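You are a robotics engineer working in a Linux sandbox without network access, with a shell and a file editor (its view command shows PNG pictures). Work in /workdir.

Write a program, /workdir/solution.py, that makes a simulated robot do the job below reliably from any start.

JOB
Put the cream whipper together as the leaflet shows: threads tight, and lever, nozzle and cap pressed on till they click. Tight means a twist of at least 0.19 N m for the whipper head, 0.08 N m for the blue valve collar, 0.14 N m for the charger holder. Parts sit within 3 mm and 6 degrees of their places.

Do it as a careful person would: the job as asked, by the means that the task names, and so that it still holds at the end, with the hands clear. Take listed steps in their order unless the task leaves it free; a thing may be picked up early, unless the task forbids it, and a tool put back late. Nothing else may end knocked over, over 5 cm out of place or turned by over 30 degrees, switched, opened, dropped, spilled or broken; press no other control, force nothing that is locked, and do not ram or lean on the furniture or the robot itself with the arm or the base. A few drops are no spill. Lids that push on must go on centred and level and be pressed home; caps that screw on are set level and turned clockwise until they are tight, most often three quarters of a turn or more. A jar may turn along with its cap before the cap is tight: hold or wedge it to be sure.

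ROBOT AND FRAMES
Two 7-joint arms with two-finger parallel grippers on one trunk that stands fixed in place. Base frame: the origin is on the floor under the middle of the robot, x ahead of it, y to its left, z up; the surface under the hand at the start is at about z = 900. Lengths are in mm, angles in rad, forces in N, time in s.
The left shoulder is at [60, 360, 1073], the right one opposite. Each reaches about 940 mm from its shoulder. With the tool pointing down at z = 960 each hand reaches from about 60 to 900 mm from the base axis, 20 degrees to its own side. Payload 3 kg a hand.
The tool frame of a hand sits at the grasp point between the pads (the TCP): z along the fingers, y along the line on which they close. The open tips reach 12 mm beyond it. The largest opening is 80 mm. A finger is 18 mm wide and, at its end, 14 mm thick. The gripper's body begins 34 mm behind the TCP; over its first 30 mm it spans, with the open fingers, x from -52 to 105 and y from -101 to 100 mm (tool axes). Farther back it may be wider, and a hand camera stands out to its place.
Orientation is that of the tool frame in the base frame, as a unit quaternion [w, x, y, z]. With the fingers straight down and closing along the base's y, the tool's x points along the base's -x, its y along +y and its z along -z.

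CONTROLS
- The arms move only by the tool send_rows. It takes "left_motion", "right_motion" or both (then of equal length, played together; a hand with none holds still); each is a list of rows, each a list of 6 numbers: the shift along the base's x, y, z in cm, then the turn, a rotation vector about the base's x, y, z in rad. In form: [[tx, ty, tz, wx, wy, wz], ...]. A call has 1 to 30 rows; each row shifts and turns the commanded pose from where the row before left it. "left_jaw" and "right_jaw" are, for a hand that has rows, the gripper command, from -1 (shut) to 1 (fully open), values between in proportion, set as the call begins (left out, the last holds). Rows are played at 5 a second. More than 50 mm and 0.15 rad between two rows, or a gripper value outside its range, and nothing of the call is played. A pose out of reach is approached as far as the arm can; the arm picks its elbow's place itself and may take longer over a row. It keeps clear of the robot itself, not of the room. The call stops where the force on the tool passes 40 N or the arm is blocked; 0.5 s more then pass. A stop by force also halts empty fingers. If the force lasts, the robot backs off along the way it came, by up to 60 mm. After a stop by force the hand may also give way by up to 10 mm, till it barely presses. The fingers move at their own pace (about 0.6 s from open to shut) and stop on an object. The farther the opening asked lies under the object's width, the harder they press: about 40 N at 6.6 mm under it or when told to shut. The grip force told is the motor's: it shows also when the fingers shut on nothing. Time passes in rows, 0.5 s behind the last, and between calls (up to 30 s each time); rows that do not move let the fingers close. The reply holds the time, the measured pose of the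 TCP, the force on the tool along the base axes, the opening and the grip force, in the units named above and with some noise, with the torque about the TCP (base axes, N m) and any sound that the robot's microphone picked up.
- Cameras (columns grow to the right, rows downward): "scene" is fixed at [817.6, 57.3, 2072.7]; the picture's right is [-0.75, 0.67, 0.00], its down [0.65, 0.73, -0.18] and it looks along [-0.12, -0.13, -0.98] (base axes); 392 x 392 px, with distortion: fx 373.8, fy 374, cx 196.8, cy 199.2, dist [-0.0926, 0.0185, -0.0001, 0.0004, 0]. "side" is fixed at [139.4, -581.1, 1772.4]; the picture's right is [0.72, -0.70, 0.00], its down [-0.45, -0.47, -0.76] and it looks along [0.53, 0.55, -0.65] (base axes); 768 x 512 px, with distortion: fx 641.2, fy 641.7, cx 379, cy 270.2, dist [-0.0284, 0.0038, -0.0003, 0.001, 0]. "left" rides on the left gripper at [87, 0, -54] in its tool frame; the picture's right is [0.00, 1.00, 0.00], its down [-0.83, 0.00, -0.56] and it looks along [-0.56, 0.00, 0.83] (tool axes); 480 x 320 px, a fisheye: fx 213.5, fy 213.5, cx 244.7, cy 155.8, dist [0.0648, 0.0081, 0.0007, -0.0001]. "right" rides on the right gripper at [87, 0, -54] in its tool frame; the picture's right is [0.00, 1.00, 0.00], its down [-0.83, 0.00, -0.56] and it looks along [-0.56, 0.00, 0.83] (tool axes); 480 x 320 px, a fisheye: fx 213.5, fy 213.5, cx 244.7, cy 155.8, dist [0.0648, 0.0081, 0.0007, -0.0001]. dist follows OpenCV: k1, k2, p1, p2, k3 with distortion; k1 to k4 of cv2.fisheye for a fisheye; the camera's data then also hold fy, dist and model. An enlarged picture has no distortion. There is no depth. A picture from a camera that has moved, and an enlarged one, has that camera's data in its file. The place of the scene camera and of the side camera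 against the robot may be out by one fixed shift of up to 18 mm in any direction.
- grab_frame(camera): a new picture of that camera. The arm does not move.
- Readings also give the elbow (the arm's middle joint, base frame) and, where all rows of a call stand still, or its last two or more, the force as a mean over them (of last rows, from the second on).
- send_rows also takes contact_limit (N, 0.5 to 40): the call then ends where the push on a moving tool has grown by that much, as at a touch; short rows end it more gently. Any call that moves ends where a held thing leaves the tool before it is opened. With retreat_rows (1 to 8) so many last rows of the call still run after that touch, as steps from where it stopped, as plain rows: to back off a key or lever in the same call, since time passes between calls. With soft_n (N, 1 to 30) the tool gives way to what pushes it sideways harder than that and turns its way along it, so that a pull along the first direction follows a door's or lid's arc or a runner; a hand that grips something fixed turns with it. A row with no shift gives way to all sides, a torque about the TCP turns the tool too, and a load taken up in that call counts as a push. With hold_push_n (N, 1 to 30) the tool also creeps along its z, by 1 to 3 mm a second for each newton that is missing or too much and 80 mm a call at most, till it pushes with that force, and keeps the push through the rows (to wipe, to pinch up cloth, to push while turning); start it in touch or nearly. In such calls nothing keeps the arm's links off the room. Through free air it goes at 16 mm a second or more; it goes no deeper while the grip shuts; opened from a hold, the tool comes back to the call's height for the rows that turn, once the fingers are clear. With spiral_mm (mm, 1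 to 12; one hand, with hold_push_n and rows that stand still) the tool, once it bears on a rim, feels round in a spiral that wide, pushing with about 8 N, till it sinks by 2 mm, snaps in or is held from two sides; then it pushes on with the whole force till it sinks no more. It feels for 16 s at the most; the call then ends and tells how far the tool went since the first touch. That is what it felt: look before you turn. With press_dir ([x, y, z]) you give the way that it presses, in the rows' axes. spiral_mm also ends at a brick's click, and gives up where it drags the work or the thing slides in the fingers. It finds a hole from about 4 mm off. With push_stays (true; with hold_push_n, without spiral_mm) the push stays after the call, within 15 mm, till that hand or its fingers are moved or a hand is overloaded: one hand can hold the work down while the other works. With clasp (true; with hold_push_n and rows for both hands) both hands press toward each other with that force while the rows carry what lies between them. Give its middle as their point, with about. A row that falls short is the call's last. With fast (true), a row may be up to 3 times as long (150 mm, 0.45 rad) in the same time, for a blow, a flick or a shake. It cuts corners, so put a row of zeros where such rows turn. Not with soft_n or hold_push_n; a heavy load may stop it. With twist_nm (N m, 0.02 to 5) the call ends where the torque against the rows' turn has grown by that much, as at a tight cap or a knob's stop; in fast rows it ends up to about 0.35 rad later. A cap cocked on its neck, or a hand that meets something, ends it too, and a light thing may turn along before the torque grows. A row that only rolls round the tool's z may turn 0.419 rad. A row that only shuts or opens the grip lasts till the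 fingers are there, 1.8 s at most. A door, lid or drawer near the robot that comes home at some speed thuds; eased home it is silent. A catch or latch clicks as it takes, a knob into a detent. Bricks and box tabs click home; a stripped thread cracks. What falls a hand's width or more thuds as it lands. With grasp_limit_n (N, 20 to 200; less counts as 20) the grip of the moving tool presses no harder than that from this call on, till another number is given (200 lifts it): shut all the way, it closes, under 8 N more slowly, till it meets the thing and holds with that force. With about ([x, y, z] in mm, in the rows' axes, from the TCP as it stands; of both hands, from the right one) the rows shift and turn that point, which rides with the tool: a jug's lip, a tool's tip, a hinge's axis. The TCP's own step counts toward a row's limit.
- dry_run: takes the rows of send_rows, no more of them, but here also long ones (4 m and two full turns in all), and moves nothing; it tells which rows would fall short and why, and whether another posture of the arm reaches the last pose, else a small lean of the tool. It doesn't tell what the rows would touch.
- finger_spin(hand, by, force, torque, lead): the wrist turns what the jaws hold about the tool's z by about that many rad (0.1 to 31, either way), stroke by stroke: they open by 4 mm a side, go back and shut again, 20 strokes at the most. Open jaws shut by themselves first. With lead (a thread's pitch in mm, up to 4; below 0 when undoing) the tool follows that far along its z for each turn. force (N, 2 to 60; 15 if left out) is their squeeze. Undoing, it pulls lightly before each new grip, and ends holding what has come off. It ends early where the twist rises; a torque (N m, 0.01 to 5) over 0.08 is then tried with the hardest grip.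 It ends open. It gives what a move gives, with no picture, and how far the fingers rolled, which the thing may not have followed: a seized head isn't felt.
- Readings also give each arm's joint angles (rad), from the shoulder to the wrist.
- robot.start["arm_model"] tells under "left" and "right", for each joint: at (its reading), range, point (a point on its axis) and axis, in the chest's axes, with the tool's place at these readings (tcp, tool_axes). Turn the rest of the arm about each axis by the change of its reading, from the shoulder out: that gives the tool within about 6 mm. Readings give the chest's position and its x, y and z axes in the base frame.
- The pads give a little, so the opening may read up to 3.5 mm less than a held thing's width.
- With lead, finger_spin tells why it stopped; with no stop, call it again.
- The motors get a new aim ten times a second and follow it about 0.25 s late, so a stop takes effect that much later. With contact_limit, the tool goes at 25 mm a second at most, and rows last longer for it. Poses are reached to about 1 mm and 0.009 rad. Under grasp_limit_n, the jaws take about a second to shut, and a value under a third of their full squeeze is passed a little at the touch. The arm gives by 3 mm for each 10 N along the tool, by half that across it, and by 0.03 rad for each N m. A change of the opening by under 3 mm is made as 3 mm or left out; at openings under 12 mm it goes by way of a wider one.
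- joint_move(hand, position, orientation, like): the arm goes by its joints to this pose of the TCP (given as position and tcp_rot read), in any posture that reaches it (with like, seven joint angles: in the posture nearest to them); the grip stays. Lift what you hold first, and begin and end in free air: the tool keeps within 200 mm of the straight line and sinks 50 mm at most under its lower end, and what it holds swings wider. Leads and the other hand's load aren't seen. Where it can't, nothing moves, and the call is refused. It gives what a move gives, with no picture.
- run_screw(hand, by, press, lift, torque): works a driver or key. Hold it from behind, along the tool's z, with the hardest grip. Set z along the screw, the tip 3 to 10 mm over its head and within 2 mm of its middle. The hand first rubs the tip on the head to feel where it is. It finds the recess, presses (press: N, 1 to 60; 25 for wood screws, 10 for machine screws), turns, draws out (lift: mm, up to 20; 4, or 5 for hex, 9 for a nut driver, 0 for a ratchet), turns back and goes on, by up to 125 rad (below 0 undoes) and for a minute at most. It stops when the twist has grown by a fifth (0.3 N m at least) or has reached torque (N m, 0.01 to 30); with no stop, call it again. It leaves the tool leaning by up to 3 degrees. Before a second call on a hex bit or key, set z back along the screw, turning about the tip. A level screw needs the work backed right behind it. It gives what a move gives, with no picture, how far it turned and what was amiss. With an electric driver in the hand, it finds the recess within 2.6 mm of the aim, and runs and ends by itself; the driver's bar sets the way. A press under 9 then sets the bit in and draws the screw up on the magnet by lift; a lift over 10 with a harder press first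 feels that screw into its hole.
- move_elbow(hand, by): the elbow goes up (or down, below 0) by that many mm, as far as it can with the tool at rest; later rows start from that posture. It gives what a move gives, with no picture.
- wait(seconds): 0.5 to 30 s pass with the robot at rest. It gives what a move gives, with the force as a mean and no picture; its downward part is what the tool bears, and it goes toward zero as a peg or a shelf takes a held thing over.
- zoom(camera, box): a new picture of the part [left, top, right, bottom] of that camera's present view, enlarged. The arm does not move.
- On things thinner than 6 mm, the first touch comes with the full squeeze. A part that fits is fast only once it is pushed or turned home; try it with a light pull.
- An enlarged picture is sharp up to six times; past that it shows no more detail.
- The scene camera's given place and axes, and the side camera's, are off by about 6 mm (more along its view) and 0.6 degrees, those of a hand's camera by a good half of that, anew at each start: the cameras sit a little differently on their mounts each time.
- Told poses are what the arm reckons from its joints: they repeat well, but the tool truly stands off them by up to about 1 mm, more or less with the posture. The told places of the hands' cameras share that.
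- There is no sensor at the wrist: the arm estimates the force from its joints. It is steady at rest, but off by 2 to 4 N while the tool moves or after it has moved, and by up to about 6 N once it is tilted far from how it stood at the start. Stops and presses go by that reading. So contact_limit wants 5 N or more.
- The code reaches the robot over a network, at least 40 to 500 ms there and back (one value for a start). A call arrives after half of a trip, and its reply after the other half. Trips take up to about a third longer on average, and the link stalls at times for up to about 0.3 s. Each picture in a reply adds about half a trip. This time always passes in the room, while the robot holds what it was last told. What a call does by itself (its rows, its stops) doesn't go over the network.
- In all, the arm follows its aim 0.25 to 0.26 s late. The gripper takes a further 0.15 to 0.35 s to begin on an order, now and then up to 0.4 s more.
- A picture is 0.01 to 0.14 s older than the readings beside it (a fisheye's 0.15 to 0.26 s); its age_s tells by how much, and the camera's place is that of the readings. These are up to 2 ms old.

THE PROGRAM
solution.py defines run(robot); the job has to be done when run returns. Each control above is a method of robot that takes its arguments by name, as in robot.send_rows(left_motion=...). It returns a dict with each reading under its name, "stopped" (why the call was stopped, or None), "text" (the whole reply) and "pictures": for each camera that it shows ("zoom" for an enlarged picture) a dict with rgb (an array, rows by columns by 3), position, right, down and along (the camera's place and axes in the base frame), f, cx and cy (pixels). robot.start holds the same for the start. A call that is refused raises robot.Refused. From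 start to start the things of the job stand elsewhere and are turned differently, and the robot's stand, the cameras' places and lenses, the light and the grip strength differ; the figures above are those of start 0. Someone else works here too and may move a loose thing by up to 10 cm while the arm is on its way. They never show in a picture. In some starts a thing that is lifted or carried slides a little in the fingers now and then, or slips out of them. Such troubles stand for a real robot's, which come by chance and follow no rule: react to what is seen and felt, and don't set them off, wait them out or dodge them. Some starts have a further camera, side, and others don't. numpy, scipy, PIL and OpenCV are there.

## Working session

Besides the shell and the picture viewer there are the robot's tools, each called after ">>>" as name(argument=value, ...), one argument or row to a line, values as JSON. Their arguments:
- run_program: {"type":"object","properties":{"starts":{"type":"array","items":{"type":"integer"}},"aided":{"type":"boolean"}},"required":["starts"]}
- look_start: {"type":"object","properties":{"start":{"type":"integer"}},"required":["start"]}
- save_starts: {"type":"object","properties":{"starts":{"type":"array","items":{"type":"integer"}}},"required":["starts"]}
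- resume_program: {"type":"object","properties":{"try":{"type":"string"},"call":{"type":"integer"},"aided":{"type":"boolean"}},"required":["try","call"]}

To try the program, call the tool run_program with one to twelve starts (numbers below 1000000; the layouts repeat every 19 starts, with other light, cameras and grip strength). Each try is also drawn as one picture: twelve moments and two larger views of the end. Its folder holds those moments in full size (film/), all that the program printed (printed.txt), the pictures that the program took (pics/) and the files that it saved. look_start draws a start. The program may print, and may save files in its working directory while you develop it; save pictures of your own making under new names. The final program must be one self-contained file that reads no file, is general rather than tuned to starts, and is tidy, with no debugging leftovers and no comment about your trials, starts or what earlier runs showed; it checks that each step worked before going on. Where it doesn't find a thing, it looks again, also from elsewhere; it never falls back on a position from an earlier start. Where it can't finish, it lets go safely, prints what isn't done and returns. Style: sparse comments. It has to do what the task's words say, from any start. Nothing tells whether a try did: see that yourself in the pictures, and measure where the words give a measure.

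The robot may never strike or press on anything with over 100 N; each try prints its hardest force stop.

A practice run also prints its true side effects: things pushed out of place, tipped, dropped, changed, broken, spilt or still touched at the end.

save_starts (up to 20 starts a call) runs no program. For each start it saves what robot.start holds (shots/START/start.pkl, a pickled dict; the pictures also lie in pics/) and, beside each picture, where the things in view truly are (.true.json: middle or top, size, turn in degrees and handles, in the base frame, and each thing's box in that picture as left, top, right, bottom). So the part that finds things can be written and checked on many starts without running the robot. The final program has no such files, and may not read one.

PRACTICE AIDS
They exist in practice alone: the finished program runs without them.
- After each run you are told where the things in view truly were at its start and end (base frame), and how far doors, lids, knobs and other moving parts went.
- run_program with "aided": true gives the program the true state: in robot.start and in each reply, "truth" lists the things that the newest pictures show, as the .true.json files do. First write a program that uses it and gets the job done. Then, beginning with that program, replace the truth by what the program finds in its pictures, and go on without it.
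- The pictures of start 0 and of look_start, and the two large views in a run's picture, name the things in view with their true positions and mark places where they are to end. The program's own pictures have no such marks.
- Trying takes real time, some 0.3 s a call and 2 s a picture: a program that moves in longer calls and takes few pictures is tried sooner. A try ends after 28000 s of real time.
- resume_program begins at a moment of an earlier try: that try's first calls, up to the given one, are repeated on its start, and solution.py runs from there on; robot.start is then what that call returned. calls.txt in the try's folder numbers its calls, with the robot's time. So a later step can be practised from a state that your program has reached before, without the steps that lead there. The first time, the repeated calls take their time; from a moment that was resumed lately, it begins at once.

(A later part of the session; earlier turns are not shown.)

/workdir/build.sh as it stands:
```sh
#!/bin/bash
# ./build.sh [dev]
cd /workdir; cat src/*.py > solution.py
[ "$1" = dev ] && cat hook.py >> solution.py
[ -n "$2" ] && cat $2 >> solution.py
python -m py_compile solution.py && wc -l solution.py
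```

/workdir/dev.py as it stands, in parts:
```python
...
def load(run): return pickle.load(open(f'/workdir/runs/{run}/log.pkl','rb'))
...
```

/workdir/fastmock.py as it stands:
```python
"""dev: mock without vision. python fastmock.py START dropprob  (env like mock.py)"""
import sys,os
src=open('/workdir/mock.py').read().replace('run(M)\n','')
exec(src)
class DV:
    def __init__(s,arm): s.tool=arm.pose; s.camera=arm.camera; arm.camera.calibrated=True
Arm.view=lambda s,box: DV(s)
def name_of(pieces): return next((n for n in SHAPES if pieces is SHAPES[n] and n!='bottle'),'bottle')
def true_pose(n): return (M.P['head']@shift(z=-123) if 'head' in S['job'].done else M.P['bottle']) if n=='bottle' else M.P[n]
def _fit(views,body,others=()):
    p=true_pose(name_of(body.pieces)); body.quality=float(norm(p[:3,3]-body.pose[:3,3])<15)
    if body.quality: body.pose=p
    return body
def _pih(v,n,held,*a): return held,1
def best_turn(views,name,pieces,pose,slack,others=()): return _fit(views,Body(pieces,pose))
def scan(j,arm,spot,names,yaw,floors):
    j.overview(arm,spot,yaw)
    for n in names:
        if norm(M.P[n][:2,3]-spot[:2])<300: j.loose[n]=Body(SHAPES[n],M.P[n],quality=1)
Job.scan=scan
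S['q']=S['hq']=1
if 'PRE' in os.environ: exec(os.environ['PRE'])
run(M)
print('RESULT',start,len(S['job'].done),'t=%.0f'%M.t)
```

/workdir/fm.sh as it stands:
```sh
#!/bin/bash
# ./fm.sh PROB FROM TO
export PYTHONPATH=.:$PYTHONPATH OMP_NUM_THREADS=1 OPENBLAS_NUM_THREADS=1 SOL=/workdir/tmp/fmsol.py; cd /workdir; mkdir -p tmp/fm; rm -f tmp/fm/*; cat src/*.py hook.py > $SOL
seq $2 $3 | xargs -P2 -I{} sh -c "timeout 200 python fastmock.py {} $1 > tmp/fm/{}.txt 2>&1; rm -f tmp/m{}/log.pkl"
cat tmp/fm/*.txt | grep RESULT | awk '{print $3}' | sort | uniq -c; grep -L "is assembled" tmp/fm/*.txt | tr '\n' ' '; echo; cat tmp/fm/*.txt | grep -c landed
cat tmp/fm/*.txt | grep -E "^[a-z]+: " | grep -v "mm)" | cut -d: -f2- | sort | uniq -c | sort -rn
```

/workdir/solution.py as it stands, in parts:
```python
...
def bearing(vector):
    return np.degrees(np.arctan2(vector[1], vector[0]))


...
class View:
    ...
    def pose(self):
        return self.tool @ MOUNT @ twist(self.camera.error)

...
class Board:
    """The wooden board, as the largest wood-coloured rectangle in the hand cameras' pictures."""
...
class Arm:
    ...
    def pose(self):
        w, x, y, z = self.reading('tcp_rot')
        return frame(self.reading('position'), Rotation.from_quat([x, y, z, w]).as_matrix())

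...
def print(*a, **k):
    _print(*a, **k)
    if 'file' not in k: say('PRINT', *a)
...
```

```bash
cd /workdir && for s in 412 425 431; do echo "== $s $((s%19))"; grep "landed charger" tmp/fm/$s.txt; grep "slide_free\|PRINT charger" tmp/m$s/log.txt | head -7 | cut -c1-150; done
```

```text
== 412 13
landed charger [ -3.6 -20.2   9. ] dir -100
 584.6 PRINT charger: it is hemmed in
 625.4 PRINT charger: it is hemmed in
 672.2 PRINT charger: it is hemmed in
 713.0 PRINT charger: it is hemmed in
 759.8 PRINT charger: it is hemmed in
 800.6 PRINT charger: it is hemmed in
 847.4 PRINT charger: it is hemmed in
== 425 7
landed charger [17.  -3.4  9. ] dir -11
 529.4 slide_free [ 794.  -233.3  979. ] yaw 15 27.0 | charger 794,-233,964 y68 t90 | bottle 579,-14,964 y0 t0
 529.4 PRINT charger: no hand can grip it the way it lies
 584.8 slide_free [ 794.4 -233.1  979. ] yaw 15 27.0 | charger 794,-232,964 y66 t90 | bottle 579,-29,964 y0 t0
 584.8 PRINT charger: no hand can grip it the way it lies
 637.0 slide_free [ 786.3 -241.3  979. ] yaw 15 27.0 | charger 786,-241,964 y68 t90 | bottle 579,-28,964 y0 t0
 637.0 PRINT charger: no hand can grip it the way it lies
 693.4 slide_free [ 801.4 -246.7  979. ] yaw 0 19.7 | charger 782,-243,964 y53 t90 | bottle 579,-44,964 y0 t0
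== 431 13
landed charger [-46.9 -72.1   9. ] dir 57
 579.0 PRINT charger: it is hemmed in
 619.4 PRINT charger: it is hemmed in
 666.2 PRINT charger: it is hemmed in
 706.6 PRINT charger: it is hemmed in
 753.4 PRINT charger: it is hemmed in
 793.8 PRINT charger: it is hemmed in
 840.6 PRINT charger: it is hemmed in
```

```bash
cd /workdir; timeout 575 ./fm.sh 0.2 300 339; awk 'length>115{print FILENAME": "FNR": "length}' src/*.py; python -m pyflakes --version 2>&1 | head -1
```

```text
     40 9

80
     34  it has to be gripped from another side
     17  the nozzle is not in the fingers
     10  the holder is not in the fingers
      9  the cap is not in the fingers
      8  the valve is not in the fingers
      7  the gasket is not in the fingers
      6  the lever is not in the fingers
      6  the head is not in the fingers
      6  the charger is not in the fingers
      5  there is no room to grip it
      5  the collar is not in the fingers
      3  no hand can grip it the way it lies
python3.13: No module named pyflakes
```

```bash
cd /workdir && export PYTHONPATH=.:$PYTHONPATH OMP_NUM_THREADS=1 OPENBLAS_NUM_THREADS=1; ./build.sh dev; (timeout 570 python mock.py 4 0.1 | grep -v WARN | tail -4) & (timeout 570 python mock.py 2 0.2 | grep -v WARN | tail -4); wait; mkdir -p tmp/src024; cp src/*.py tmp/src024
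```

```text
1548 solution.py
holder: tight at 0.25 N m (+0.2 mm)
nozzle: clicked on (+0.2 mm)
cap: clicked on (+0.2 mm)
The whipper is assembled.
holder: tight at 0.25 N m (+0.2 mm)
nozzle: clicked on (+0.2 mm)
cap: clicked on (+0.2 mm)
The whipper is assembled.
```

>>> run_program(
  starts=[136,137,138,139,140,141,142,143,144,145,146,147],
  aided=true,
)

```text
start 136: the program ran to its end; ended at 681 s after 356 calls; force stops 0; side effects: none; picture: runs/024_start136/film.png
truly, at the start (base frame, mm): whipper bottle middle [660.0, -60.0, 1033.0], turned -90.0 degrees; red gasket middle [600.0, 90.0, 969.0], turned -90.0 degrees; brass valve middle [600.0, 210.0, 977.0], turned -90.0 degrees; cream charger middle [745.0, -210.0, 997.0], turned -90.0 degrees; whipper head middle [730.0, 95.0, 982.0], turned -90.0 degrees; blue valve collar middle [730.0, 220.0, 983.0], turned -90.0 degrees; blue lever middle [601.0, -200.0, 972.0], turned -90.0 degrees; charger holder middle [745.0, -300.0, 1000.0], turned -90.0 degrees; white nozzle middle [615.0, -300.0, 986.0], turned -90.0 degrees; red nozzle cap middle [675.0, -380.0, 972.0], turned -90.0 degrees
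truly, at the end (base frame, mm): whipper bottle middle [579.0, -33.0, 1033.0], turned -99.0 degrees; red gasket middle [579.0, -33.0, 1099.0], turned -97.0 degrees; brass valve middle [577.0, -48.0, 1125.0], turned -96.0 degrees; cream charger middle [580.0, -17.0, 1145.0], turned -53.0 degrees; whipper head middle [579.0, -33.0, 1106.0], turned 84.0 degrees; blue valve collar middle [577.0, -48.0, 1132.0], turned -97.0 degrees; blue lever middle [616.0, -37.0, 1121.0], turned 82.0 degrees; charger holder middle [580.0, -18.0, 1149.0], turned -97.0 degrees; white nozzle middle [577.0, -48.0, 1163.0], turned -8.0 degrees; red nozzle cap middle [577.0, -48.0, 1185.0], turned -23.0 degrees; kitchen scale tare button middle [664.0, 365.0, 919.0], slid to -0.0 (shut 0.0, open 2.0); silicone spatula middle [590.0, 620.0, 906.0], turned -90.0 degrees
truly, parts that move: kitchen scale tare button slides from 0 (shut) to 2 (open) mm: -0 at the start, -0 to -0 on the way, -0 at the end; dial turns from 0 (shut) to 355 (open) degrees: 0 at the start, 0 to 0 on the way, 0 at the end
gasket: in place (-0.2 mm)
head: tight at 0.53 N m (+0.4 mm)
valve: in place (-0.0 mm)
collar: tight at 0.37 N m (-0.3 mm)
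lever: clicked on (-0.9 mm)
charger: in place (-0.1 mm)
holder: tight at 0.38 N m (-0.5 mm)
nozzle: clicked on (+0.6 mm)
cap: clicked on (-0.2 mm)
The whipper is assembled.

start 137: the program ran to its end; ended at 804 s after 392 calls; force stops 0; side effects: none; picture: runs/024_start137/film.png
truly, at the start (base frame, mm): whipper bottle middle [710.0, -160.0, 1033.0], turned -90.0 degrees; red gasket middle [650.0, -10.0, 969.0], turned -90.0 degrees; brass valve middle [650.0, 110.0, 977.0], turned -90.0 degrees; cream charger middle [795.0, -310.0, 997.0], turned -90.0 degrees; whipper head middle [780.0, -5.0, 982.0], turned -90.0 degrees; blue valve collar middle [780.0, 120.0, 983.0], turned -90.0 degrees; blue lever middle [651.0, -300.0, 972.0], turned -90.0 degrees; charger holder middle [795.0, -400.0, 1000.0], turned -90.0 degrees; white nozzle middle [665.0, -400.0, 986.0], turned -90.0 degrees; red nozzle cap middle [725.0, -480.0, 972.0], turned -90.0 degrees; pastry board middle [735.0, -160.0, 938.0], turned -90.0 degrees
truly, at the end (base frame, mm): whipper bottle middle [626.0, -70.0, 1033.0], turned -147.0 degrees; red gasket middle [626.0, -69.0, 1099.0], turned -150.0 degrees; brass valve middle [625.0, -85.0, 1125.0], turned 44.0 degrees; cream charger middle [626.0, -54.0, 1145.0], turned -47.0 degrees; whipper head middle [626.0, -70.0, 1106.0], turned 88.0 degrees; blue valve collar middle [625.0, -85.0, 1132.0], turned -87.0 degrees; blue lever middle [664.0, -71.0, 1121.0], turned 87.0 degrees; charger holder middle [626.0, -55.0, 1149.0], turned -93.0 degrees; white nozzle middle [625.0, -85.0, 1163.0], turned -3.0 degrees; red nozzle cap middle [625.0, -85.0, 1185.0], turned -18.0 degrees; silicone spatula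 middle [640.0, 520.0, 906.0], turned -90.0 degrees
truly, parts that move: kitchen scale tare button slides from 0 (shut) to 2 (open) mm: -0 at the start, -0 to -0 on the way, -0 at the end; dial turns from 0 (shut) to 355 (open) degrees: 0 at the start, 0 to 0 on the way, 0 at the end
gasket: in place (+1.3 mm)
head: tight at 1.07 N m (+1.7 mm)
valve: in place (+1.5 mm)
collar: it is no longer where it was seen
collar: tight at 0.20 N m (+1.0 mm)
lever: clicked on (-0.3 mm)
charger: in place (+0.7 mm)
holder: tight at 0.32 N m (-0.1 mm)
nozzle: clicked on (+0.7 mm)
cap: clicked on (+0.3 mm)
The whipper is assembled.

start 138: the program ran to its end; ended at 801 s after 372 calls; force stops 0; side effects: none; picture: runs/024_start138/film.png
truly, at the start (base frame, mm): whipper bottle middle [710.0, -160.0, 1033.0], turned -90.0 degrees; red gasket middle [650.0, -10.0, 969.0], turned -90.0 degrees; brass valve middle [650.0, 110.0, 977.0], turned -90.0 degrees; cream charger middle [795.0, -310.0, 997.0], turned -90.0 degrees; whipper head middle [780.0, -5.0, 982.0], turned -90.0 degrees; blue valve collar middle [780.0, 120.0, 983.0], turned -90.0 degrees; blue lever middle [651.0, -300.0, 972.0], turned -90.0 degrees; charger holder middle [795.0, -400.0, 1000.0], turned -90.0 degrees; white nozzle middle [665.0, -400.0, 986.0], turned -90.0 degrees; red nozzle cap middle [725.0, -480.0, 972.0], turned -90.0 degrees
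truly, at the end (base frame, mm): whipper bottle middle [613.0, -50.0, 1033.0], turned -153.0 degrees; red gasket middle [613.0, -50.0, 1099.0], turned -153.0 degrees; brass valve middle [613.0, -65.0, 1125.0], turned 16.0 degrees; cream charger middle [613.0, -35.0, 1145.0], turned -90.0 degrees; whipper head middle [613.0, -50.0, 1106.0], turned 91.0 degrees; blue valve collar middle [613.0, -65.0, 1132.0], turned -89.0 degrees; blue lever middle [651.0, -49.0, 1121.0], turned 90.0 degrees; charger holder middle [612.0, -35.0, 1149.0], turned -90.0 degrees; white nozzle middle [613.0, -65.0, 1163.0], turned 0.0 degrees; red nozzle cap middle [613.0, -65.0, 1185.0], turned -15.0 degrees; silicone spatula middle [640.0, 520.0, 906.0], turned -90.0 degrees
truly, parts that move: kitchen scale tare button slides from 0 (shut) to 2 (open) mm: -0 at the start, -0 to -0 on the way, -0 at the end; dial turns from 0 (shut) to 355 (open) degrees: 0 at the start, 0 to 0 on the way, 0 at the end
gasket: in place (-0.0 mm)
head: tight at 0.59 N m (+0.5 mm)
valve: in place (+0.1 mm)
collar: tight at 0.26 N m (-0.2 mm)
lever: clicked on (-0.7 mm)
charger: in place (+0.3 mm)
holder: tight at 0.28 N m (-0.3 mm)
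nozzle: clicked on (+0.1 mm)
cap: clicked on (-0.1 mm)
The whipper is assembled.

start 139: the program ran to its end; ended at 685 s after 363 calls; force stops 0; side effects: none; picture: runs/024_start139/film.png
truly, at the start (base frame, mm): whipper bottle middle [660.0, -60.0, 1033.0], turned -90.0 degrees; red gasket middle [600.0, 90.0, 969.0], turned -90.0 degrees; brass valve middle [600.0, 210.0, 977.0], turned -90.0 degrees; cream charger middle [745.0, -210.0, 997.0], turned -90.0 degrees; whipper head middle [730.0, 95.0, 982.0], turned -90.0 degrees; blue valve collar middle [730.0, 220.0, 983.0], turned -90.0 degrees; blue lever middle [601.0, -200.0, 972.0], turned -90.0 degrees; charger holder middle [745.0, -300.0, 1000.0], turned -90.0 degrees; white nozzle middle [615.0, -300.0, 986.0], turned -90.0 degrees; red nozzle cap middle [675.0, -380.0, 972.0], turned -90.0 degrees; kitchen scale tare button middle [664.0, 365.0, 919.0], slid to -0.0 (shut 0.0, open 2.0); dial middle [890.0, 250.0, 948.0], turned to 0.0 degrees (shut 0.0, open 355.0); pastry board middle [685.0, -60.0, 938.0], turned -90.0 degrees; kitchen scale middle [750.0, 420.0, 909.0], turned -90.0 degrees; kitchen timer middle [890.0, 250.0, 917.0], turned -90.0 degrees
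truly, at the end (base frame, mm): whipper bottle middle [579.0, -26.0, 1033.0], turned -100.0 degrees; red gasket middle [579.0, -26.0, 1099.0], turned -100.0 degrees; brass valve middle [577.0, -41.0, 1125.0], turned -84.0 degrees; cream charger middle [582.0, -11.0, 1145.0], turned -54.0 degrees; whipper head middle [579.0, -26.0, 1106.0], turned 82.0 degrees; blue valve collar middle [577.0, -41.0, 1132.0], turned -84.0 degrees; blue lever middle [617.0, -32.0, 1121.0], turned 81.0 degrees; charger holder middle [581.0, -11.0, 1149.0], turned -85.0 degrees; white nozzle middle [577.0, -41.0, 1163.0], turned -9.0 degrees; red nozzle cap middle [577.0, -41.0, 1185.0], turned -25.0 degrees; kitchen scale tare button middle [664.0, 365.0, 919.0], slid to -0.0 (shut 0.0, open 2.0); silicone spatula middle [590.0, 620.0, 906.0], turned -90.0 degrees
truly, parts that move: kitchen scale tare button slides from 0 (shut) to 2 (open) mm: -0 at the start, -0 to -0 on the way, -0 at the end; dial turns from 0 (shut) to 355 (open) degrees: 0 at the start, 0 to 0 on the way, 0 at the end
gasket: in place (+0.2 mm)
head: tight at 0.58 N m (+0.3 mm)
valve: in place (+0.1 mm)
collar: tight at 0.36 N m (-0.3 mm)
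lever: it is no longer where it was seen
lever: clicked on (-0.5 mm)
charger: in place (+0.3 mm)
holder: tight at 0.28 N m (-0.2 mm)
nozzle: clicked on (-0.1 mm)
cap: clicked on (-0.1 mm)
The whipper is assembled.

start 140: the program ran to its end; ended at 706 s after 359 calls; force stops 0; side effects: none; picture: runs/024_start140/film.png
truly, at the start (base frame, mm): whipper bottle middle [660.0, -60.0, 1033.0], turned -90.0 degrees; red gasket middle [600.0, 90.0, 969.0], turned -90.0 degrees; brass valve middle [600.0, 210.0, 977.0], turned -90.0 degrees; cream charger middle [745.0, -210.0, 997.0], turned -90.0 degrees; whipper head middle [730.0, 95.0, 982.0], turned -90.0 degrees; blue valve collar middle [730.0, 220.0, 983.0], turned -90.0 degrees; blue lever middle [601.0, -200.0, 972.0], turned -90.0 degrees; charger holder middle [745.0, -300.0, 1000.0], turned -90.0 degrees; white nozzle middle [615.0, -300.0, 986.0], turned -90.0 degrees; red nozzle cap middle [675.0, -380.0, 972.0], turned -90.0 degrees; pastry board middle [685.0, -60.0, 938.0], turned -90.0 degrees; kitchen scale tare button middle [664.0, 365.0, 919.0], slid to -0.0 (shut 0.0, open 2.0)
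truly, at the end (base frame, mm): whipper bottle middle [584.0, -34.0, 1033.0], turned -100.0 degrees; red gasket middle [584.0, -34.0, 1099.0], turned -98.0 degrees; brass valve middle [582.0, -49.0, 1125.0], turned -82.0 degrees; cream charger middle [585.0, -19.0, 1145.0], turned -53.0 degrees; whipper head middle [584.0, -34.0, 1106.0], turned 83.0 degrees; blue valve collar middle [582.0, -50.0, 1132.0], turned -81.0 degrees; blue lever middle [622.0, -39.0, 1121.0], turned 82.0 degrees; charger holder middle [586.0, -19.0, 1149.0], turned -98.0 degrees; white nozzle middle [582.0, -49.0, 1163.0], turned -8.0 degrees; red nozzle cap middle [582.0, -49.0, 1185.0], turned -22.0 degrees; kitchen scale tare button middle [664.0, 365.0, 919.0], slid to -0.0 (shut 0.0, open 2.0); silicone spatula middle [590.0, 620.0, 906.0], turned -90.0 degrees
truly, parts that move: kitchen scale tare button slides from 0 (shut) to 2 (open) mm: -0 at the start, -0 to -0 on the way, -0 at the end; dial turns from 0 (shut) to 355 (open) degrees: 0 at the start, 0 to 0 on the way, 0 at the end
gasket: in place (+0.7 mm)
head: tight at 0.54 N m (+1.0 mm)
valve: in place (+1.0 mm)
collar: tight at 0.23 N m (+0.3 mm)
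lever: clicked on (-0.7 mm)
charger: in place (+0.3 mm)
holder: tight at 0.30 N m (-0.2 mm)
nozzle: clicked on (+0.1 mm)
cap: clicked on (-0.3 mm)
The whipper is assembled.

start 141: the program ran to its end; ended at 723 s after 378 calls; force stops 0; side effects: none; picture: runs/024_start141/film.png
truly, at the start (base frame, mm): whipper bottle middle [660.0, -160.0, 1033.0], turned -90.0 degrees; red gasket middle [600.0, -10.0, 969.0], turned -90.0 degrees; brass valve middle [600.0, 110.0, 977.0], turned -90.0 degrees; cream charger middle [745.0, -310.0, 997.0], turned -90.0 degrees; whipper head middle [730.0, -5.0, 982.0], turned -90.0 degrees; blue valve collar middle [730.0, 120.0, 983.0], turned -90.0 degrees; blue lever middle [601.0, -300.0, 972.0], turned -90.0 degrees; charger holder middle [745.0, -400.0, 1000.0], turned -90.0 degrees; white nozzle middle [615.0, -400.0, 986.0], turned -90.0 degrees; red nozzle cap middle [675.0, -480.0, 972.0], turned -90.0 degrees
truly, at the end (base frame, mm): whipper bottle middle [579.0, -85.0, 1033.0], turned -99.0 degrees; red gasket middle [579.0, -85.0, 1099.0], turned -112.0 degrees; brass valve middle [578.0, -101.0, 1125.0], turned -95.0 degrees; cream charger middle [580.0, -70.0, 1145.0], turned -95.0 degrees; whipper head middle [579.0, -85.0, 1106.0], turned 85.0 degrees; blue valve collar middle [578.0, -101.0, 1132.0], turned -94.0 degrees; blue lever middle [617.0, -88.0, 1121.0], turned 87.0 degrees; charger holder middle [580.0, -70.0, 1149.0], turned -95.0 degrees; white nozzle middle [577.0, -101.0, 1163.0], turned -19.0 degrees; red nozzle cap middle [577.0, -101.0, 1185.0], turned -7.0 degrees; silicone spatula middle [590.0, 520.0, 906.0], turned -90.0 degrees; kitchen scale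 tare button middle [664.0, 265.0, 919.0], slid to -0.0 (shut 0.0, open 2.0)
truly, parts that move: kitchen scale tare button slides from 0 (shut) to 2 (open) mm: -0 at the start, -0 to -0 on the way, -0 at the end; dial turns from 0 (shut) to 355 (open) degrees: 0 at the start, 0 to 0 on the way, 0 at the end
gasket: it is no longer where it was seen
gasket: in place (+0.5 mm)
head: tight at 0.74 N m (+0.8 mm)
valve: in place (+0.7 mm)
collar: tight at 0.20 N m (+0.1 mm)
lever: clicked on (-0.3 mm)
charger: in place (+1.0 mm)
holder: tight at 0.20 N m (+0.1 mm)
nozzle: clicked on (+0.5 mm)
cap: the cap is not in the fingers
cap: clicked on (+0.1 mm)
The whipper is assembled.

start 142: the program ran to its end; ended at 677 s after 355 calls; force stops 0; side effects: none; picture: runs/024_start142/film.png
truly, at the start (base frame, mm): whipper bottle middle [660.0, -60.0, 1033.0], turned -90.0 degrees; red gasket middle [600.0, 90.0, 969.0], turned -90.0 degrees; brass valve middle [600.0, 210.0, 977.0], turned -90.0 degrees; cream charger middle [745.0, -210.0, 997.0], turned -90.0 degrees; whipper head middle [730.0, 95.0, 982.0], turned -90.0 degrees; blue valve collar middle [730.0, 220.0, 983.0], turned -90.0 degrees; blue lever middle [601.0, -200.0, 972.0], turned -90.0 degrees; charger holder middle [745.0, -300.0, 1000.0], turned -90.0 degrees; white nozzle middle [615.0, -300.0, 986.0], turned -90.0 degrees; red nozzle cap middle [675.0, -380.0, 972.0], turned -90.0 degrees; pastry board middle [685.0, -60.0, 938.0], turned -90.0 degrees
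truly, at the end (base frame, mm): whipper bottle middle [575.0, -22.0, 1033.0], turned -99.0 degrees; red gasket middle [575.0, -22.0, 1099.0], turned -101.0 degrees; brass valve middle [573.0, -37.0, 1125.0], turned -85.0 degrees; cream charger middle [579.0, -7.0, 1145.0], turned -58.0 degrees; whipper head middle [575.0, -22.0, 1106.0], turned 78.0 degrees; blue valve collar middle [572.0, -37.0, 1132.0], turned -86.0 degrees; blue lever middle [613.0, -30.0, 1121.0], turned 77.0 degrees; charger holder middle [578.0, -7.0, 1149.0], turned -88.0 degrees; white nozzle middle [572.0, -37.0, 1163.0], turned -13.0 degrees; red nozzle cap middle [572.0, -37.0, 1185.0], turned -28.0 degrees; kitchen scale tare button middle [664.0, 365.0, 919.0], slid to -0.0 (shut 0.0, open 2.0); silicone spatula middle [590.0, 620.0, 906.0], turned -90.0 degrees
truly, parts that move: kitchen scale tare button slides from 0 (shut) to 2 (open) mm: -0 at the start, -0 to -0 on the way, -0 at the end; dial turns from 0 (shut) to 355 (open) degrees: 0 at the start, 0 to 0 on the way, 0 at the end
gasket: in place (-0.0 mm)
head: tight at 0.79 N m (+0.5 mm)
valve: in place (+0.4 mm)
collar: tight at 0.36 N m (-0.1 mm)
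lever: clicked on (-0.3 mm)
charger: in place (+0.4 mm)
holder: tight at 0.29 N m (-0.2 mm)
nozzle: clicked on (-0.1 mm)
cap: clicked on (+0.2 mm)
The whipper is assembled.

start 143: the program ran to its end; ended at 740 s after 369 calls; force stops 0; side effects: none; picture: runs/024_start143/film.png
truly, at the start (base frame, mm): whipper bottle middle [710.0, -10.0, 1033.0], turned -90.0 degrees; red gasket middle [650.0, 140.0, 969.0], turned -90.0 degrees; brass valve middle [650.0, 260.0, 977.0], turned -90.0 degrees; cream charger middle [795.0, -160.0, 997.0], turned -90.0 degrees; whipper head middle [780.0, 145.0, 982.0], turned -90.0 degrees; blue valve collar middle [780.0, 270.0, 983.0], turned -90.0 degrees; blue lever middle [651.0, -150.0, 972.0], turned -90.0 degrees; charger holder middle [795.0, -250.0, 1000.0], turned -90.0 degrees; white nozzle middle [665.0, -250.0, 986.0], turned -90.0 degrees; red nozzle cap middle [725.0, -330.0, 972.0], turned -90.0 degrees; pastry board middle [735.0, -10.0, 938.0], turned -90.0 degrees
truly, at the end (base frame, mm): whipper bottle middle [631.0, -75.0, 1033.0], turned -100.0 degrees; red gasket middle [631.0, -75.0, 1099.0], turned -99.0 degrees; brass valve middle [628.0, -90.0, 1125.0], turned -86.0 degrees; cream charger middle [634.0, -60.0, 1145.0], turned -42.0 degrees; whipper head middle [631.0, -75.0, 1106.0], turned 79.0 degrees; blue valve collar middle [628.0, -90.0, 1132.0], turned -86.0 degrees; blue lever middle [669.0, -82.0, 1121.0], turned 80.0 degrees; charger holder middle [634.0, -60.0, 1149.0], turned -87.0 degrees; white nozzle middle [628.0, -90.0, 1163.0], turned -11.0 degrees; red nozzle cap middle [628.0, -90.0, 1185.0], turned -27.0 degrees; kitchen scale tare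 button middle [714.0, 415.0, 919.0], slid to -0.0 (shut 0.0, open 2.0)
truly, parts that move: kitchen scale tare button slides from 0 (shut) to 2 (open) mm: -0 at the start, -0 to -0 on the way, -0 at the end; dial turns from 0 (shut) to 355 (open) degrees: 0 at the start, 0 to 0 on the way, 0 at the end
gasket: in place (-0.7 mm)
head: tight at 0.57 N m (-0.4 mm)
valve: in place (-0.6 mm)
collar: tight at 0.20 N m (-1.0 mm)
lever: clicked on (-0.6 mm)
charger: in place (+0.3 mm)
holder: tight at 0.27 N m (-0.1 mm)
nozzle: clicked on (+0.1 mm)
cap: clicked on (+0.3 mm)
The whipper is assembled.

start 144: the program ran to its end; ended at 727 s after 354 calls; force stops 0; side effects: none; picture: runs/024_start144/film.png
truly, at the start (base frame, mm): whipper bottle middle [660.0, -60.0, 1033.0], turned -90.0 degrees; red gasket middle [600.0, 90.0, 969.0], turned -90.0 degrees; brass valve middle [600.0, 210.0, 977.0], turned -90.0 degrees; cream charger middle [745.0, -210.0, 997.0], turned -90.0 degrees; whipper head middle [730.0, 95.0, 982.0], turned -90.0 degrees; blue valve collar middle [730.0, 220.0, 983.0], turned -90.0 degrees; blue lever middle [601.0, -200.0, 972.0], turned -90.0 degrees; charger holder middle [745.0, -300.0, 1000.0], turned -90.0 degrees; white nozzle middle [615.0, -300.0, 986.0], turned -90.0 degrees; red nozzle cap middle [675.0, -380.0, 972.0], turned -90.0 degrees; pastry board middle [685.0, -60.0, 938.0], turned -90.0 degrees
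truly, at the end (base frame, mm): whipper bottle middle [583.0, -22.0, 1033.0], turned -102.0 degrees; red gasket middle [583.0, -22.0, 1099.0], turned -102.0 degrees; brass valve middle [579.0, -36.0, 1125.0], turned -88.0 degrees; cream charger middle [587.0, -8.0, 1145.0], turned -60.0 degrees; whipper head middle [583.0, -22.0, 1106.0], turned 76.0 degrees; blue valve collar middle [579.0, -37.0, 1132.0], turned -89.0 degrees; blue lever middle [620.0, -31.0, 1121.0], turned 76.0 degrees; charger holder middle [587.0, -7.0, 1149.0], turned -89.0 degrees; white nozzle middle [579.0, -37.0, 1163.0], turned -15.0 degrees; red nozzle cap middle [579.0, -37.0, 1185.0], turned -29.0 degrees; kitchen scale tare button middle [664.0, 365.0, 919.0], slid to -0.0 (shut 0.0, open 2.0); silicone spatula middle [590.0, 620.0, 906.0], turned -90.0 degrees
truly, parts that move: kitchen scale tare button slides from 0 (shut) to 2 (open) mm: -0 at the start, -0 to -0 on the way, -0 at the end; dial turns from 0 (shut) to 355 (open) degrees: 0 at the start, 0 to 0 on the way, 0 at the end
gasket: in place (+0.3 mm)
head: tight at 0.54 N m (+0.8 mm)
valve: in place (+0.4 mm)
collar: tight at 0.28 N m (+0.3 mm)
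lever: clicked on (-0.9 mm)
charger: in place (-0.0 mm)
holder: tight at 0.26 N m (-0.8 mm)
nozzle: clicked on (-0.6 mm)
cap: clicked on (-0.5 mm)
The whipper is assembled.

start 145: the program ran to its end; ended at 753 s after 356 calls; force stops 0; side effects: none; picture: runs/024_start145/film.png
truly, at the start (base frame, mm): whipper bottle middle [660.0, -10.0, 1033.0], turned -90.0 degrees; red gasket middle [600.0, 140.0, 969.0], turned -90.0 degrees; brass valve middle [600.0, 260.0, 977.0], turned -90.0 degrees; cream charger middle [745.0, -160.0, 997.0], turned -90.0 degrees; whipper head middle [730.0, 145.0, 982.0], turned -90.0 degrees; blue valve collar middle [730.0, 270.0, 983.0], turned -90.0 degrees; blue lever middle [601.0, -150.0, 972.0], turned -90.0 degrees; charger holder middle [745.0, -250.0, 1000.0], turned -90.0 degrees; white nozzle middle [615.0, -250.0, 986.0], turned -90.0 degrees; red nozzle cap middle [675.0, -330.0, 972.0], turned -90.0 degrees; pastry board middle [685.0, -10.0, 938.0], turned -90.0 degrees
truly, at the end (base frame, mm): whipper bottle middle [583.0, -4.0, 1033.0], turned -96.0 degrees; red gasket middle [583.0, -4.0, 1099.0], turned -96.0 degrees; brass valve middle [582.0, -19.0, 1125.0], turned -93.0 degrees; cream charger middle [583.0, 11.0, 1145.0], turned -94.0 degrees; whipper head middle [583.0, -4.0, 1106.0], turned 87.0 degrees; blue valve collar middle [582.0, -19.0, 1132.0], turned -94.0 degrees; blue lever middle [621.0, -6.0, 1121.0], turned 87.0 degrees; charger holder middle [584.0, 11.0, 1149.0], turned -94.0 degrees; white nozzle middle [582.0, -19.0, 1163.0], turned -3.0 degrees; red nozzle cap middle [582.0, -19.0, 1185.0], turned -19.0 degrees; kitchen scale tare button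 middle [664.0, 415.0, 919.0], slid to -0.0 (shut 0.0, open 2.0)
truly, parts that move: kitchen scale tare button slides from 0 (shut) to 2 (open) mm: -0 at the start, -0 to -0 on the way, -0 at the end; dial turns from 0 (shut) to 355 (open) degrees: 0 at the start, 0 to 0 on the way, 0 at the end
gasket: in place (+0.1 mm)
head: tight at 0.50 N m (+0.6 mm)
valve: in place (+0.4 mm)
collar: tight at 0.21 N m (+0.1 mm)
lever: clicked on (-0.1 mm)
charger: in place (+0.8 mm)
holder: tight at 0.29 N m (+0.2 mm)
nozzle: clicked on (+0.8 mm)
cap: clicked on (+0.1 mm)
The whipper is assembled.

start 146: the program ran to its end; ended at 752 s after 411 calls; force stops 0; side effects: none; picture: runs/024_start146/film.png
truly, at the start (base frame, mm): whipper bottle middle [710.0, -160.0, 1033.0], turned -90.0 degrees; red gasket middle [650.0, -10.0, 969.0], turned -90.0 degrees; brass valve middle [650.0, 110.0, 977.0], turned -90.0 degrees; cream charger middle [795.0, -310.0, 997.0], turned -90.0 degrees; whipper head middle [780.0, -5.0, 982.0], turned -90.0 degrees; blue valve collar middle [780.0, 120.0, 983.0], turned -90.0 degrees; blue lever middle [651.0, -300.0, 972.0], turned -90.0 degrees; charger holder middle [795.0, -400.0, 1000.0], turned -90.0 degrees; white nozzle middle [665.0, -400.0, 986.0], turned -90.0 degrees; red nozzle cap middle [725.0, -480.0, 972.0], turned -90.0 degrees
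truly, at the end (base frame, mm): whipper bottle middle [619.0, -63.0, 1033.0], turned -152.0 degrees; red gasket middle [619.0, -63.0, 1099.0], turned -62.0 degrees; brass valve middle [618.0, -79.0, 1125.0], turned 11.0 degrees; cream charger middle [620.0, -48.0, 1145.0], turned -49.0 degrees; whipper head middle [619.0, -63.0, 1106.0], turned 86.0 degrees; blue valve collar middle [618.0, -79.0, 1132.0], turned -94.0 degrees; blue lever middle [657.0, -66.0, 1121.0], turned 86.0 degrees; charger holder middle [620.0, -48.0, 1149.0], turned -95.0 degrees; white nozzle middle [618.0, -79.0, 1163.0], turned -5.0 degrees; red nozzle cap middle [618.0, -79.0, 1185.0], turned -20.0 degrees; silicone spatula middle [640.0, 520.0, 906.0], turned -90.0 degrees
truly, parts that move: kitchen scale tare button slides from 0 (shut) to 2 (open) mm: -0 at the start, -0 to -0 on the way, -0 at the end; dial turns from 0 (shut) to 355 (open) degrees: 0 at the start, 0 to 0 on the way, 0 at the end
gasket: the fingers met something on the way to it
gasket: in place (+1.3 mm)
head: tight at 0.67 N m (+1.3 mm)
valve: in place (+1.4 mm)
collar: tight at 0.28 N m (+0.7 mm)
lever: clicked on (-0.0 mm)
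charger: in place (+0.9 mm)
holder: tight at 0.23 N m (+0.4 mm)
nozzle: clicked on (+0.5 mm)
cap: clicked on (+0.4 mm)
The whipper is assembled.

start 147: the program ran to its end; ended at 762 s after 378 calls; force stops 0; side effects: none; picture: runs/024_start147/film.png
truly, at the start (base frame, mm): whipper bottle middle [710.0, -160.0, 1033.0], turned -90.0 degrees; red gasket middle [650.0, -10.0, 969.0], turned -90.0 degrees; brass valve middle [650.0, 110.0, 977.0], turned -90.0 degrees; cream charger middle [795.0, -310.0, 997.0], turned -90.0 degrees; whipper head middle [780.0, -5.0, 982.0], turned -90.0 degrees; blue valve collar middle [780.0, 120.0, 983.0], turned -90.0 degrees; blue lever middle [651.0, -300.0, 972.0], turned -90.0 degrees; charger holder middle [795.0, -400.0, 1000.0], turned -90.0 degrees; white nozzle middle [665.0, -400.0, 986.0], turned -90.0 degrees; red nozzle cap middle [725.0, -480.0, 972.0], turned -90.0 degrees
truly, at the end (base frame, mm): whipper bottle middle [611.0, -42.0, 1033.0], turned -151.0 degrees; red gasket middle [611.0, -42.0, 1099.0], turned -151.0 degrees; brass valve middle [610.0, -57.0, 1125.0], turned 14.0 degrees; cream charger middle [611.0, -27.0, 1145.0], turned -48.0 degrees; whipper head middle [611.0, -42.0, 1106.0], turned 88.0 degrees; blue valve collar middle [610.0, -57.0, 1132.0], turned -92.0 degrees; blue lever middle [649.0, -43.0, 1121.0], turned 87.0 degrees; charger holder middle [611.0, -27.0, 1149.0], turned -92.0 degrees; white nozzle middle [610.0, -57.0, 1164.0], turned -3.0 degrees; red nozzle cap middle [610.0, -58.0, 1185.0], turned -150.0 degrees; silicone spatula middle [640.0, 520.0, 906.0], turned -90.0 degrees
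truly, parts that move: kitchen scale tare button slides from 0 (shut) to 2 (open) mm: -0 at the start, -0 to -0 on the way, -0 at the end; dial turns from 0 (shut) to 355 (open) degrees: 0 at the start, 0 to 0 on the way, 0 at the end
gasket: in place (-0.0 mm)
head: tight at 0.72 N m (+0.3 mm)
valve: in place (+0.2 mm)
collar: tight at 0.37 N m (-0.4 mm)
lever: clicked on (-1.3 mm)
charger: in place (-0.3 mm)
holder: tight at 0.33 N m (-0.8 mm)
nozzle: clicked on (-0.5 mm)
cap: it is no longer where it was seen
cap: clicked on (-0.5 mm)
The whipper is assembled.
```

```bash
cd /workdir; cat sum.sh; ./sum.sh 024 | cut -c1-250; grep -h "leant\|crack\|thud" runs/024_start*/log.txt | cut -c1-220 | head; grep -B6 -A8 "met something" runs/024_start146/log.txt | cut -c1-200
```

```text
#!/bin/bash
# summary of hook logs: ./sum.sh 013
for f in runs/$1_*/log.txt; do echo -n "${f:14:-8}: "; awk '/ lower [a-z]* (True|False)/{s=$0; sub(/.*off \[ */,"",s); sub(/\].*/,"",s); split(s,a," +"); printf "%s%s %s; ", substr($3,1,3), ($4=="True"?"":"!"), a[3]} /heard: snap/{s=$0; sub(/.*F \[ */,"",s); sub(/\].*/,"",s); split(s,a," +"); printf "(snap %s) ", a[3]} /went since/{printf "(spiral) "} /SLID/{printf "(SLID) "} /passed its limit/{printf "(FORCE) "} /out of reach/{printf "(REACH) "}' $f; echo; done
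136: gas 4.1; hea 7.8; val 0.4; col 4.5; lev 0.4; (snap 12.7) cha 0.2; hol 4.2; noz 5.7; (snap 9.8) cap 1.5; (snap 9.5) 
137: gas 6.2; hea 7.5; val 0.5; col 4.7; lev 0.3; (snap 15.4) cha 0.2; hol 4.2; noz 5.1; (snap 10.1) cap 1.4; (snap 8.6) 
138: gas 4.4; hea 8.1; val 0.3; col 4.4; lev 0.3; (snap 15.3) cha 0.4; hol 4.6; noz 5.; (snap 11.2) (snap -2.) cap -0.5; 
139: gas 4.9; hea 8.1; val 0.2; col 4.; lev 0.4; (snap 15.8) cha 0.7; hol 4.4; noz 5.4; (snap 10.4) (snap -2.3) cap -0.3; 
140: gas 4.9; hea 7.8; val 0.5; col 4.7; lev 0.4; (snap 13.9) cha 0.1; hol 4.3; noz 6.2; (snap 9.6) cap 0.8; (snap 7.6) 
141: gas 5.; hea 9.5; val 0.5; col 4.4; lev 0.5; (snap 18.3) cha 0.3; hol 4.4; (SLID) noz 5.; (snap 9.7) cap 0.8; (snap 10.7) 
142: gas 4.8; hea 8.2; val 0.5; col 4.2; lev 0.2; (snap 14.4) cha 0.6; hol 4.4; noz 5.4; (snap 10.4) cap 0.8; (snap 9.2) 
143: gas 3.8; hea 7.1; val -0.2; col 4.6; lev 0.7; (snap 16.8) cha 0.3; hol 4.3; noz 5.2; (snap 13.2) (snap -1.7) cap -0.2; 
144: gas 4.4; hea 7.9; val 0.6; col 4.4; lev -0.4; (snap 12.3) cha 0.4; hol 4.8; noz 5.1; (snap 10.4) cap 0.6; (snap 8.5) 
145: gas 4.2; hea 8.2; val 0.6; col 4.3; lev 0.5; (snap 14.6) cha 0.6; hol 4.5; noz 5.3; (snap 9.8) cap 1.4; (snap 7.) 
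146: gas 5.4; hea 8.; val 0.3; col 4.6; lev 0.3; (snap 15.) cha 0.4; hol 4.1; noz 5.5; (snap 11.) cap 1.1; (snap 7.4) 
147: gas 4.6; hea 7.8; val 0.4; col 4.8; lev 0.3; (snap 14.9) cha 0.3; hol 4.3; noz 4.8; (snap 13.3) (SLID) (snap 0.) cap 1.8; 
  34.0 inspect right q0.73 err [-0.1  1.4 -0. ] cam [ 2.8 -3.5 -0.4  0.2 -0.1 -0.2]
  53.2 hold right q0.45 [ 708.6 -159.  1018.9] | bottle 710,-160,964 y0 t0
  58.4 PLAN gasket left yaw 0 lean 0 bottle [ 618.6 -182. ] | bottle 619,-183,964 y0 t0
  67.2 inspect left q0.58 err [ 0.  -0.2 -0. ] cam [-1.   2.7 -5.8  0.  -0.   0. ]
  74.0     close_on/go [648.2 -24.8 988. ] F [0.1 1.4 0.5] o 58.8 0.1 | gasket 647,-76,964 y1 t0
  75.3     close_on/go [647.9 -25.1 987.9] F [ 0.1  1.9 -1. ] o 59.0 0.0 | gasket 647,-77,964 y1 t0
  75.3 PRINT gasket: the fingers met something on the way to it
  75.3 trouble [647.9 -25.1 987.9] | gasket 647,-77,964 y1 t0
  77.9 cleared | gasket 647,-77,964 y1 t0
  80.0 scan left [649.9  -7.1]
  80.0   found gasket q0.97 err [ 0.5 -0.4  0. ]
  85.9 PLAN gasket left yaw -90 lean 0 bottle [ 619.4 -241.9] | bottle 619,-242,964 y0 t0
  93.4 inspect left q0.60 err [ 1.5 -1.3  0. ] cam [-0.9  2.7 -5.2  0.1 -0.   0. ]
 102.1 gripped gasket q0.94 skew 0 err [ 0.2  1.  -0. ] o 28.1 2.1
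 115.8 hover gasket yaw 0 lean 0 q0.63 whipper err [-0.2  0.8 -0. ] held q0.18 [ 0.4 -0.  15.6] err [-0.6 -0.1 -0.2]
```

```bash
cd /workdir && ./build.sh && python - <<'EOF'
import ast,collections
src=open('solution.py').read(); t=ast.parse(src)
loads=collections.Counter(n.id for n in ast.walk(t) if isinstance(n,ast.Name) and isinstance(n.ctx,ast.Load))
attrs=collections.Counter(n.attr for n in ast.walk(t) if isinstance(n,ast.Attribute) and isinstance(n.ctx,ast.Load))
for n in ast.walk(t):
    if isinstance(n,(ast.FunctionDef,ast.ClassDef)) and not loads[n.name] and not attrs[n.name]: print('unused def',n.name)
    if isinstance(n,ast.Attribute) and isinstance(n.ctx,ast.Store) and not attrs[n.attr]: print('unused attr',n.attr)
for n in t.body:
    if isinstance(n,ast.Assign):
        for m in ast.walk(n):
            if isinstance(m,ast.Name) and isinstance(m.ctx,ast.Store) and not loads[m.id]: print('unused const',m.id)
for f in ast.walk(t):
    if isinstance(f,ast.FunctionDef):
        L={n.id for n in ast.walk(f) if isinstance(n,ast.Name) and isinstance(n.ctx,ast.Load)}
        for x in {n.id for n in ast.walk(f) if isinstance(n,ast.Name) and isinstance(n.ctx,ast.Store)}|{a.arg for a in f.args.args}:
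            if x not in L and x not in('_',): print('unused local',f.name,x)
EOF
grep -n "#" solution.py | cut -c1-140
```

```text
1450 solution.py
unused def upright
unused def run
unused def __init__
unused def __init__
unused def __post_init__
unused def __init__
unused def __init__
unused def __init__
unused def __init__
17:# Poses are 4 x 4 matrices in mm; angles are in degrees unless they go to the robot.
132:# seat: the part's final place from the bottle's foot; rest: how far above it the part rests unfastened;
133:# entered: how far above it the part is past the rim; pinch: where it is gripped; width: its width there.
174:# Seeing: the outlines of the known shapes are fitted to the edges in the hand cameras' pictures.
596:# Moving.
681:            # The soft ring's push on the fingers flickers, so a low reading is taken again.
822:# The job.
828:# A hand on the head can turn this far before it meets the other hand's camera.
830:# In this grip (N) the fingers slip on a tight part before its thread could strip.
911:    # Finding things.
1001:    # Holding the bottle.
1089:    # Picking up.
1237:    # Fitting.
```

View /workdir/runs/024_start147/film.png

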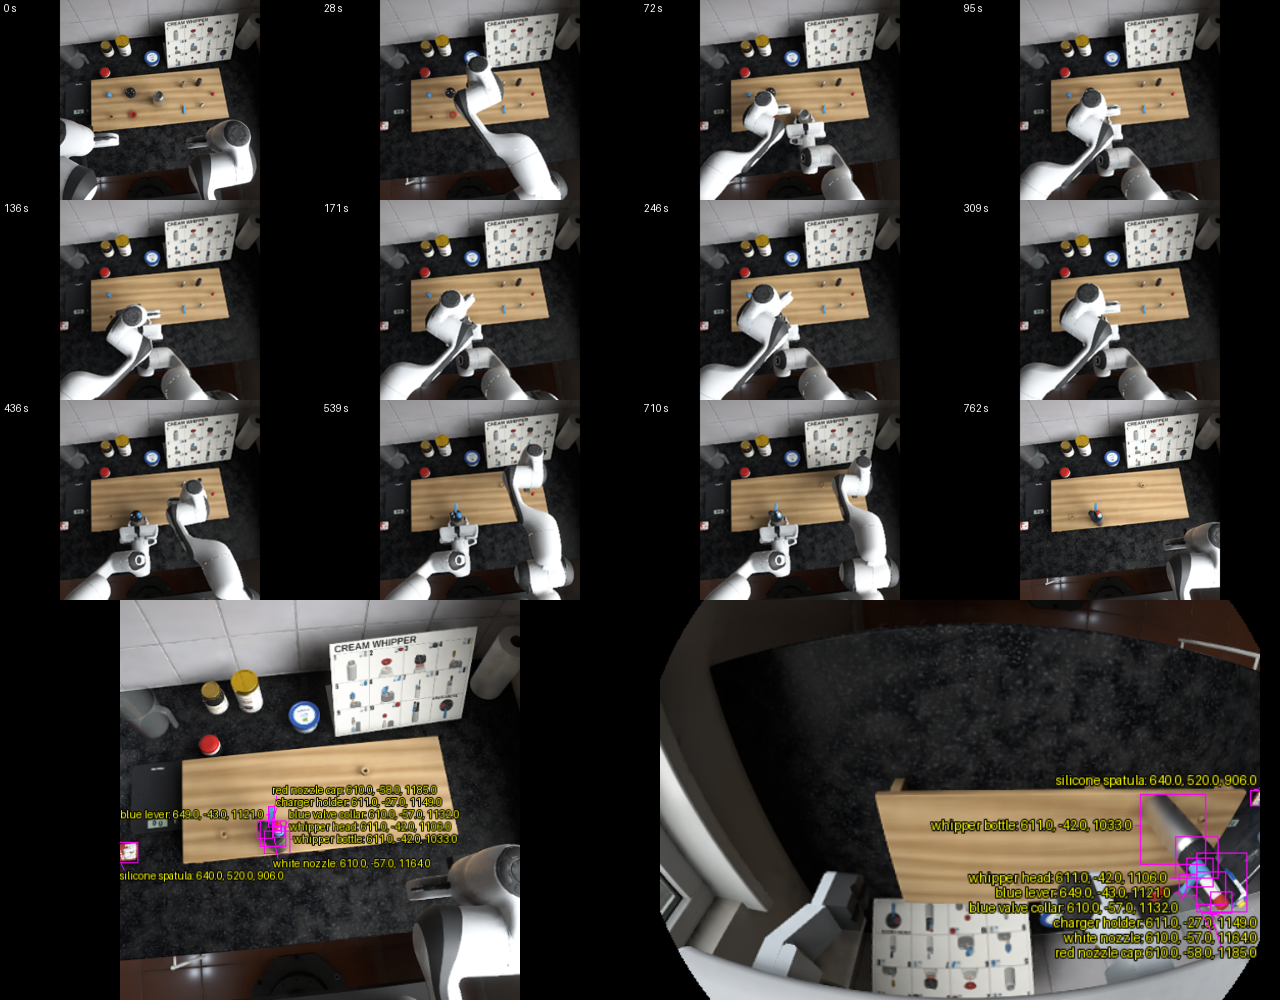

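```bash
cd /workdir && ls shots | tr '\n' ' '; ls runs/024_start147/pics | head -6; grep -h "PLAN\| hold " runs/024_start147/log.txt | cut -c1-120; python - <<'EOF'
import pickle,glob,json,re
exec(open('solution.py').read())
np.set_printoptions(precision=1,suppress=True)
for s in range(19):
    st=pickle.load(open(f'shots/{s}/start.pkl','rb')); b=Board([st['pictures'][h] for h in('left','right')])
    d=json.load(open(sorted(glob.glob(f'shots/{s}/pics/*scene.true.json'))[0])); d=d if isinstance(d,list) else d['things']
    t=[x for x in d if x['name']=='pastry board']
    if t: c=np.array(t[0]['centre'][:2]); print(s,c,b.pose[:2,3]-c,b.half-(155,390),'%.1f'%bearing(b.pose[:3,0]))
for f in sorted(glob.glob('runs/02[014]_*/log.txt')):
    xs=[int(m) for m in re.findall(r'\| bottle (\d+),',open(f).read())]; print(f[14:17],min(xs)-(xs[0]-130),end='; ')
EOF
```

```text
0 1 10 11 12 13 14 15 16 17 18 2 3 4 5 6 7 8 9 000_left.json
000_left.png
000_right.json
000_right.png
000_scene.json
000_scene.png
  52.2 hold right q0.51 [ 707.3 -159.5 1018.8] | bottle 710,-160,964 y0 t0
  57.9 PLAN gasket left yaw 0 lean 0 bottle [ 611.4 -177.5] | bottle 612,-178,964 y0 t0
 111.7 PLAN head left yaw -60 lean 12 bottle [611.1 -58.1] | bottle 612,-57,964 y0 t0
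 240.5 PLAN valve left yaw -105 lean 0 bottle [611.1 -42.8] | bottle 612,-42,964 y-60 t0
 291.4 PLAN collar left yaw 0 lean 0 bottle [610.9 -42.8] | bottle 612,-42,964 y-60 t0
 423.4 hold left q0.44 [ 609.3  -42.4 1019.7] | bottle 611,-42,964 y-60 t0
 423.4 PLAN lever right yaw 1 lean 0 bottle [610.6 -42.7] | bottle 611,-42,964 y-60 t0
 488.2 PLAN charger right yaw 0 lean 0 bottle [610.2 -40.9] | bottle 611,-42,964 y-61 t0
 532.8 PLAN holder right yaw 0 lean 0 bottle [610.  -41.1] | bottle 611,-42,964 y-61 t0
 631.6 PLAN nozzle right yaw 0 lean 0 bottle [609.7 -41.2] | bottle 611,-42,964 y-61 t0
 686.5 PLAN cap right yaw 0 lean 0 bottle [609.9 -41. ] | bottle 611,-42,964 y-61 t0
 698.6 PLAN cap right yaw 0 lean 0 bottle [609.9 -41. ] | bottle 611,-42,964 y-61 t0
0 [685.  40.] [-2.7 -2. ] [-1.8 -2.7] 0.5
1 [685. -60.] [-3.8 -6.6] [2.1 2.2] 0.6
2 [685. -10.] [-3. -0.] [ 3. -0.] 0.0
3 [685. -60.] [-3.  2.] [3. 0.] 0.0
4 [ 735. -160.] [-4.4 -5.1] [5.8 0.1] 0.4
6 [685. -60.] [-5. -0.] [5. 2.] 0.0
7 [685. -60.] [-5.  2.] [ 1. -4.] 0.0
9 [685. -60.] [-1.  0.] [1. 2.] 0.0
11 [685. -60.] [-3.  2.] [3. 4.] 0.0
12 [685. -10.] [-1.5 -6. ] [3.6 2.3] 0.3
14 [ 735. -160.] [-9. -2.] [3. 0.] 0.0
16 [685. -10.] [-8.4  4.7] [ 1.8 -2.8] 0.7
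18 [ 685. -110.] [ 0.1 -9.3] [4.3 6.2] 0.3
100 43; 101 58; 102 52; 103 49; 104 48; 105 42; 106 44; 107 48; 108 43; 109 32; 110 49; 111 46; 101 42; 111 46; 112 57; 113 40; 114 50; 115 46; 116 48; 117 45; 118 35; 119 43; 120 41; 121 48; 136 48; 137 44; 138 31; 139 48; 140 52; 141 48; 142 44; 143 50; 144 53; 145 52; 146 36; 147 31; 
```

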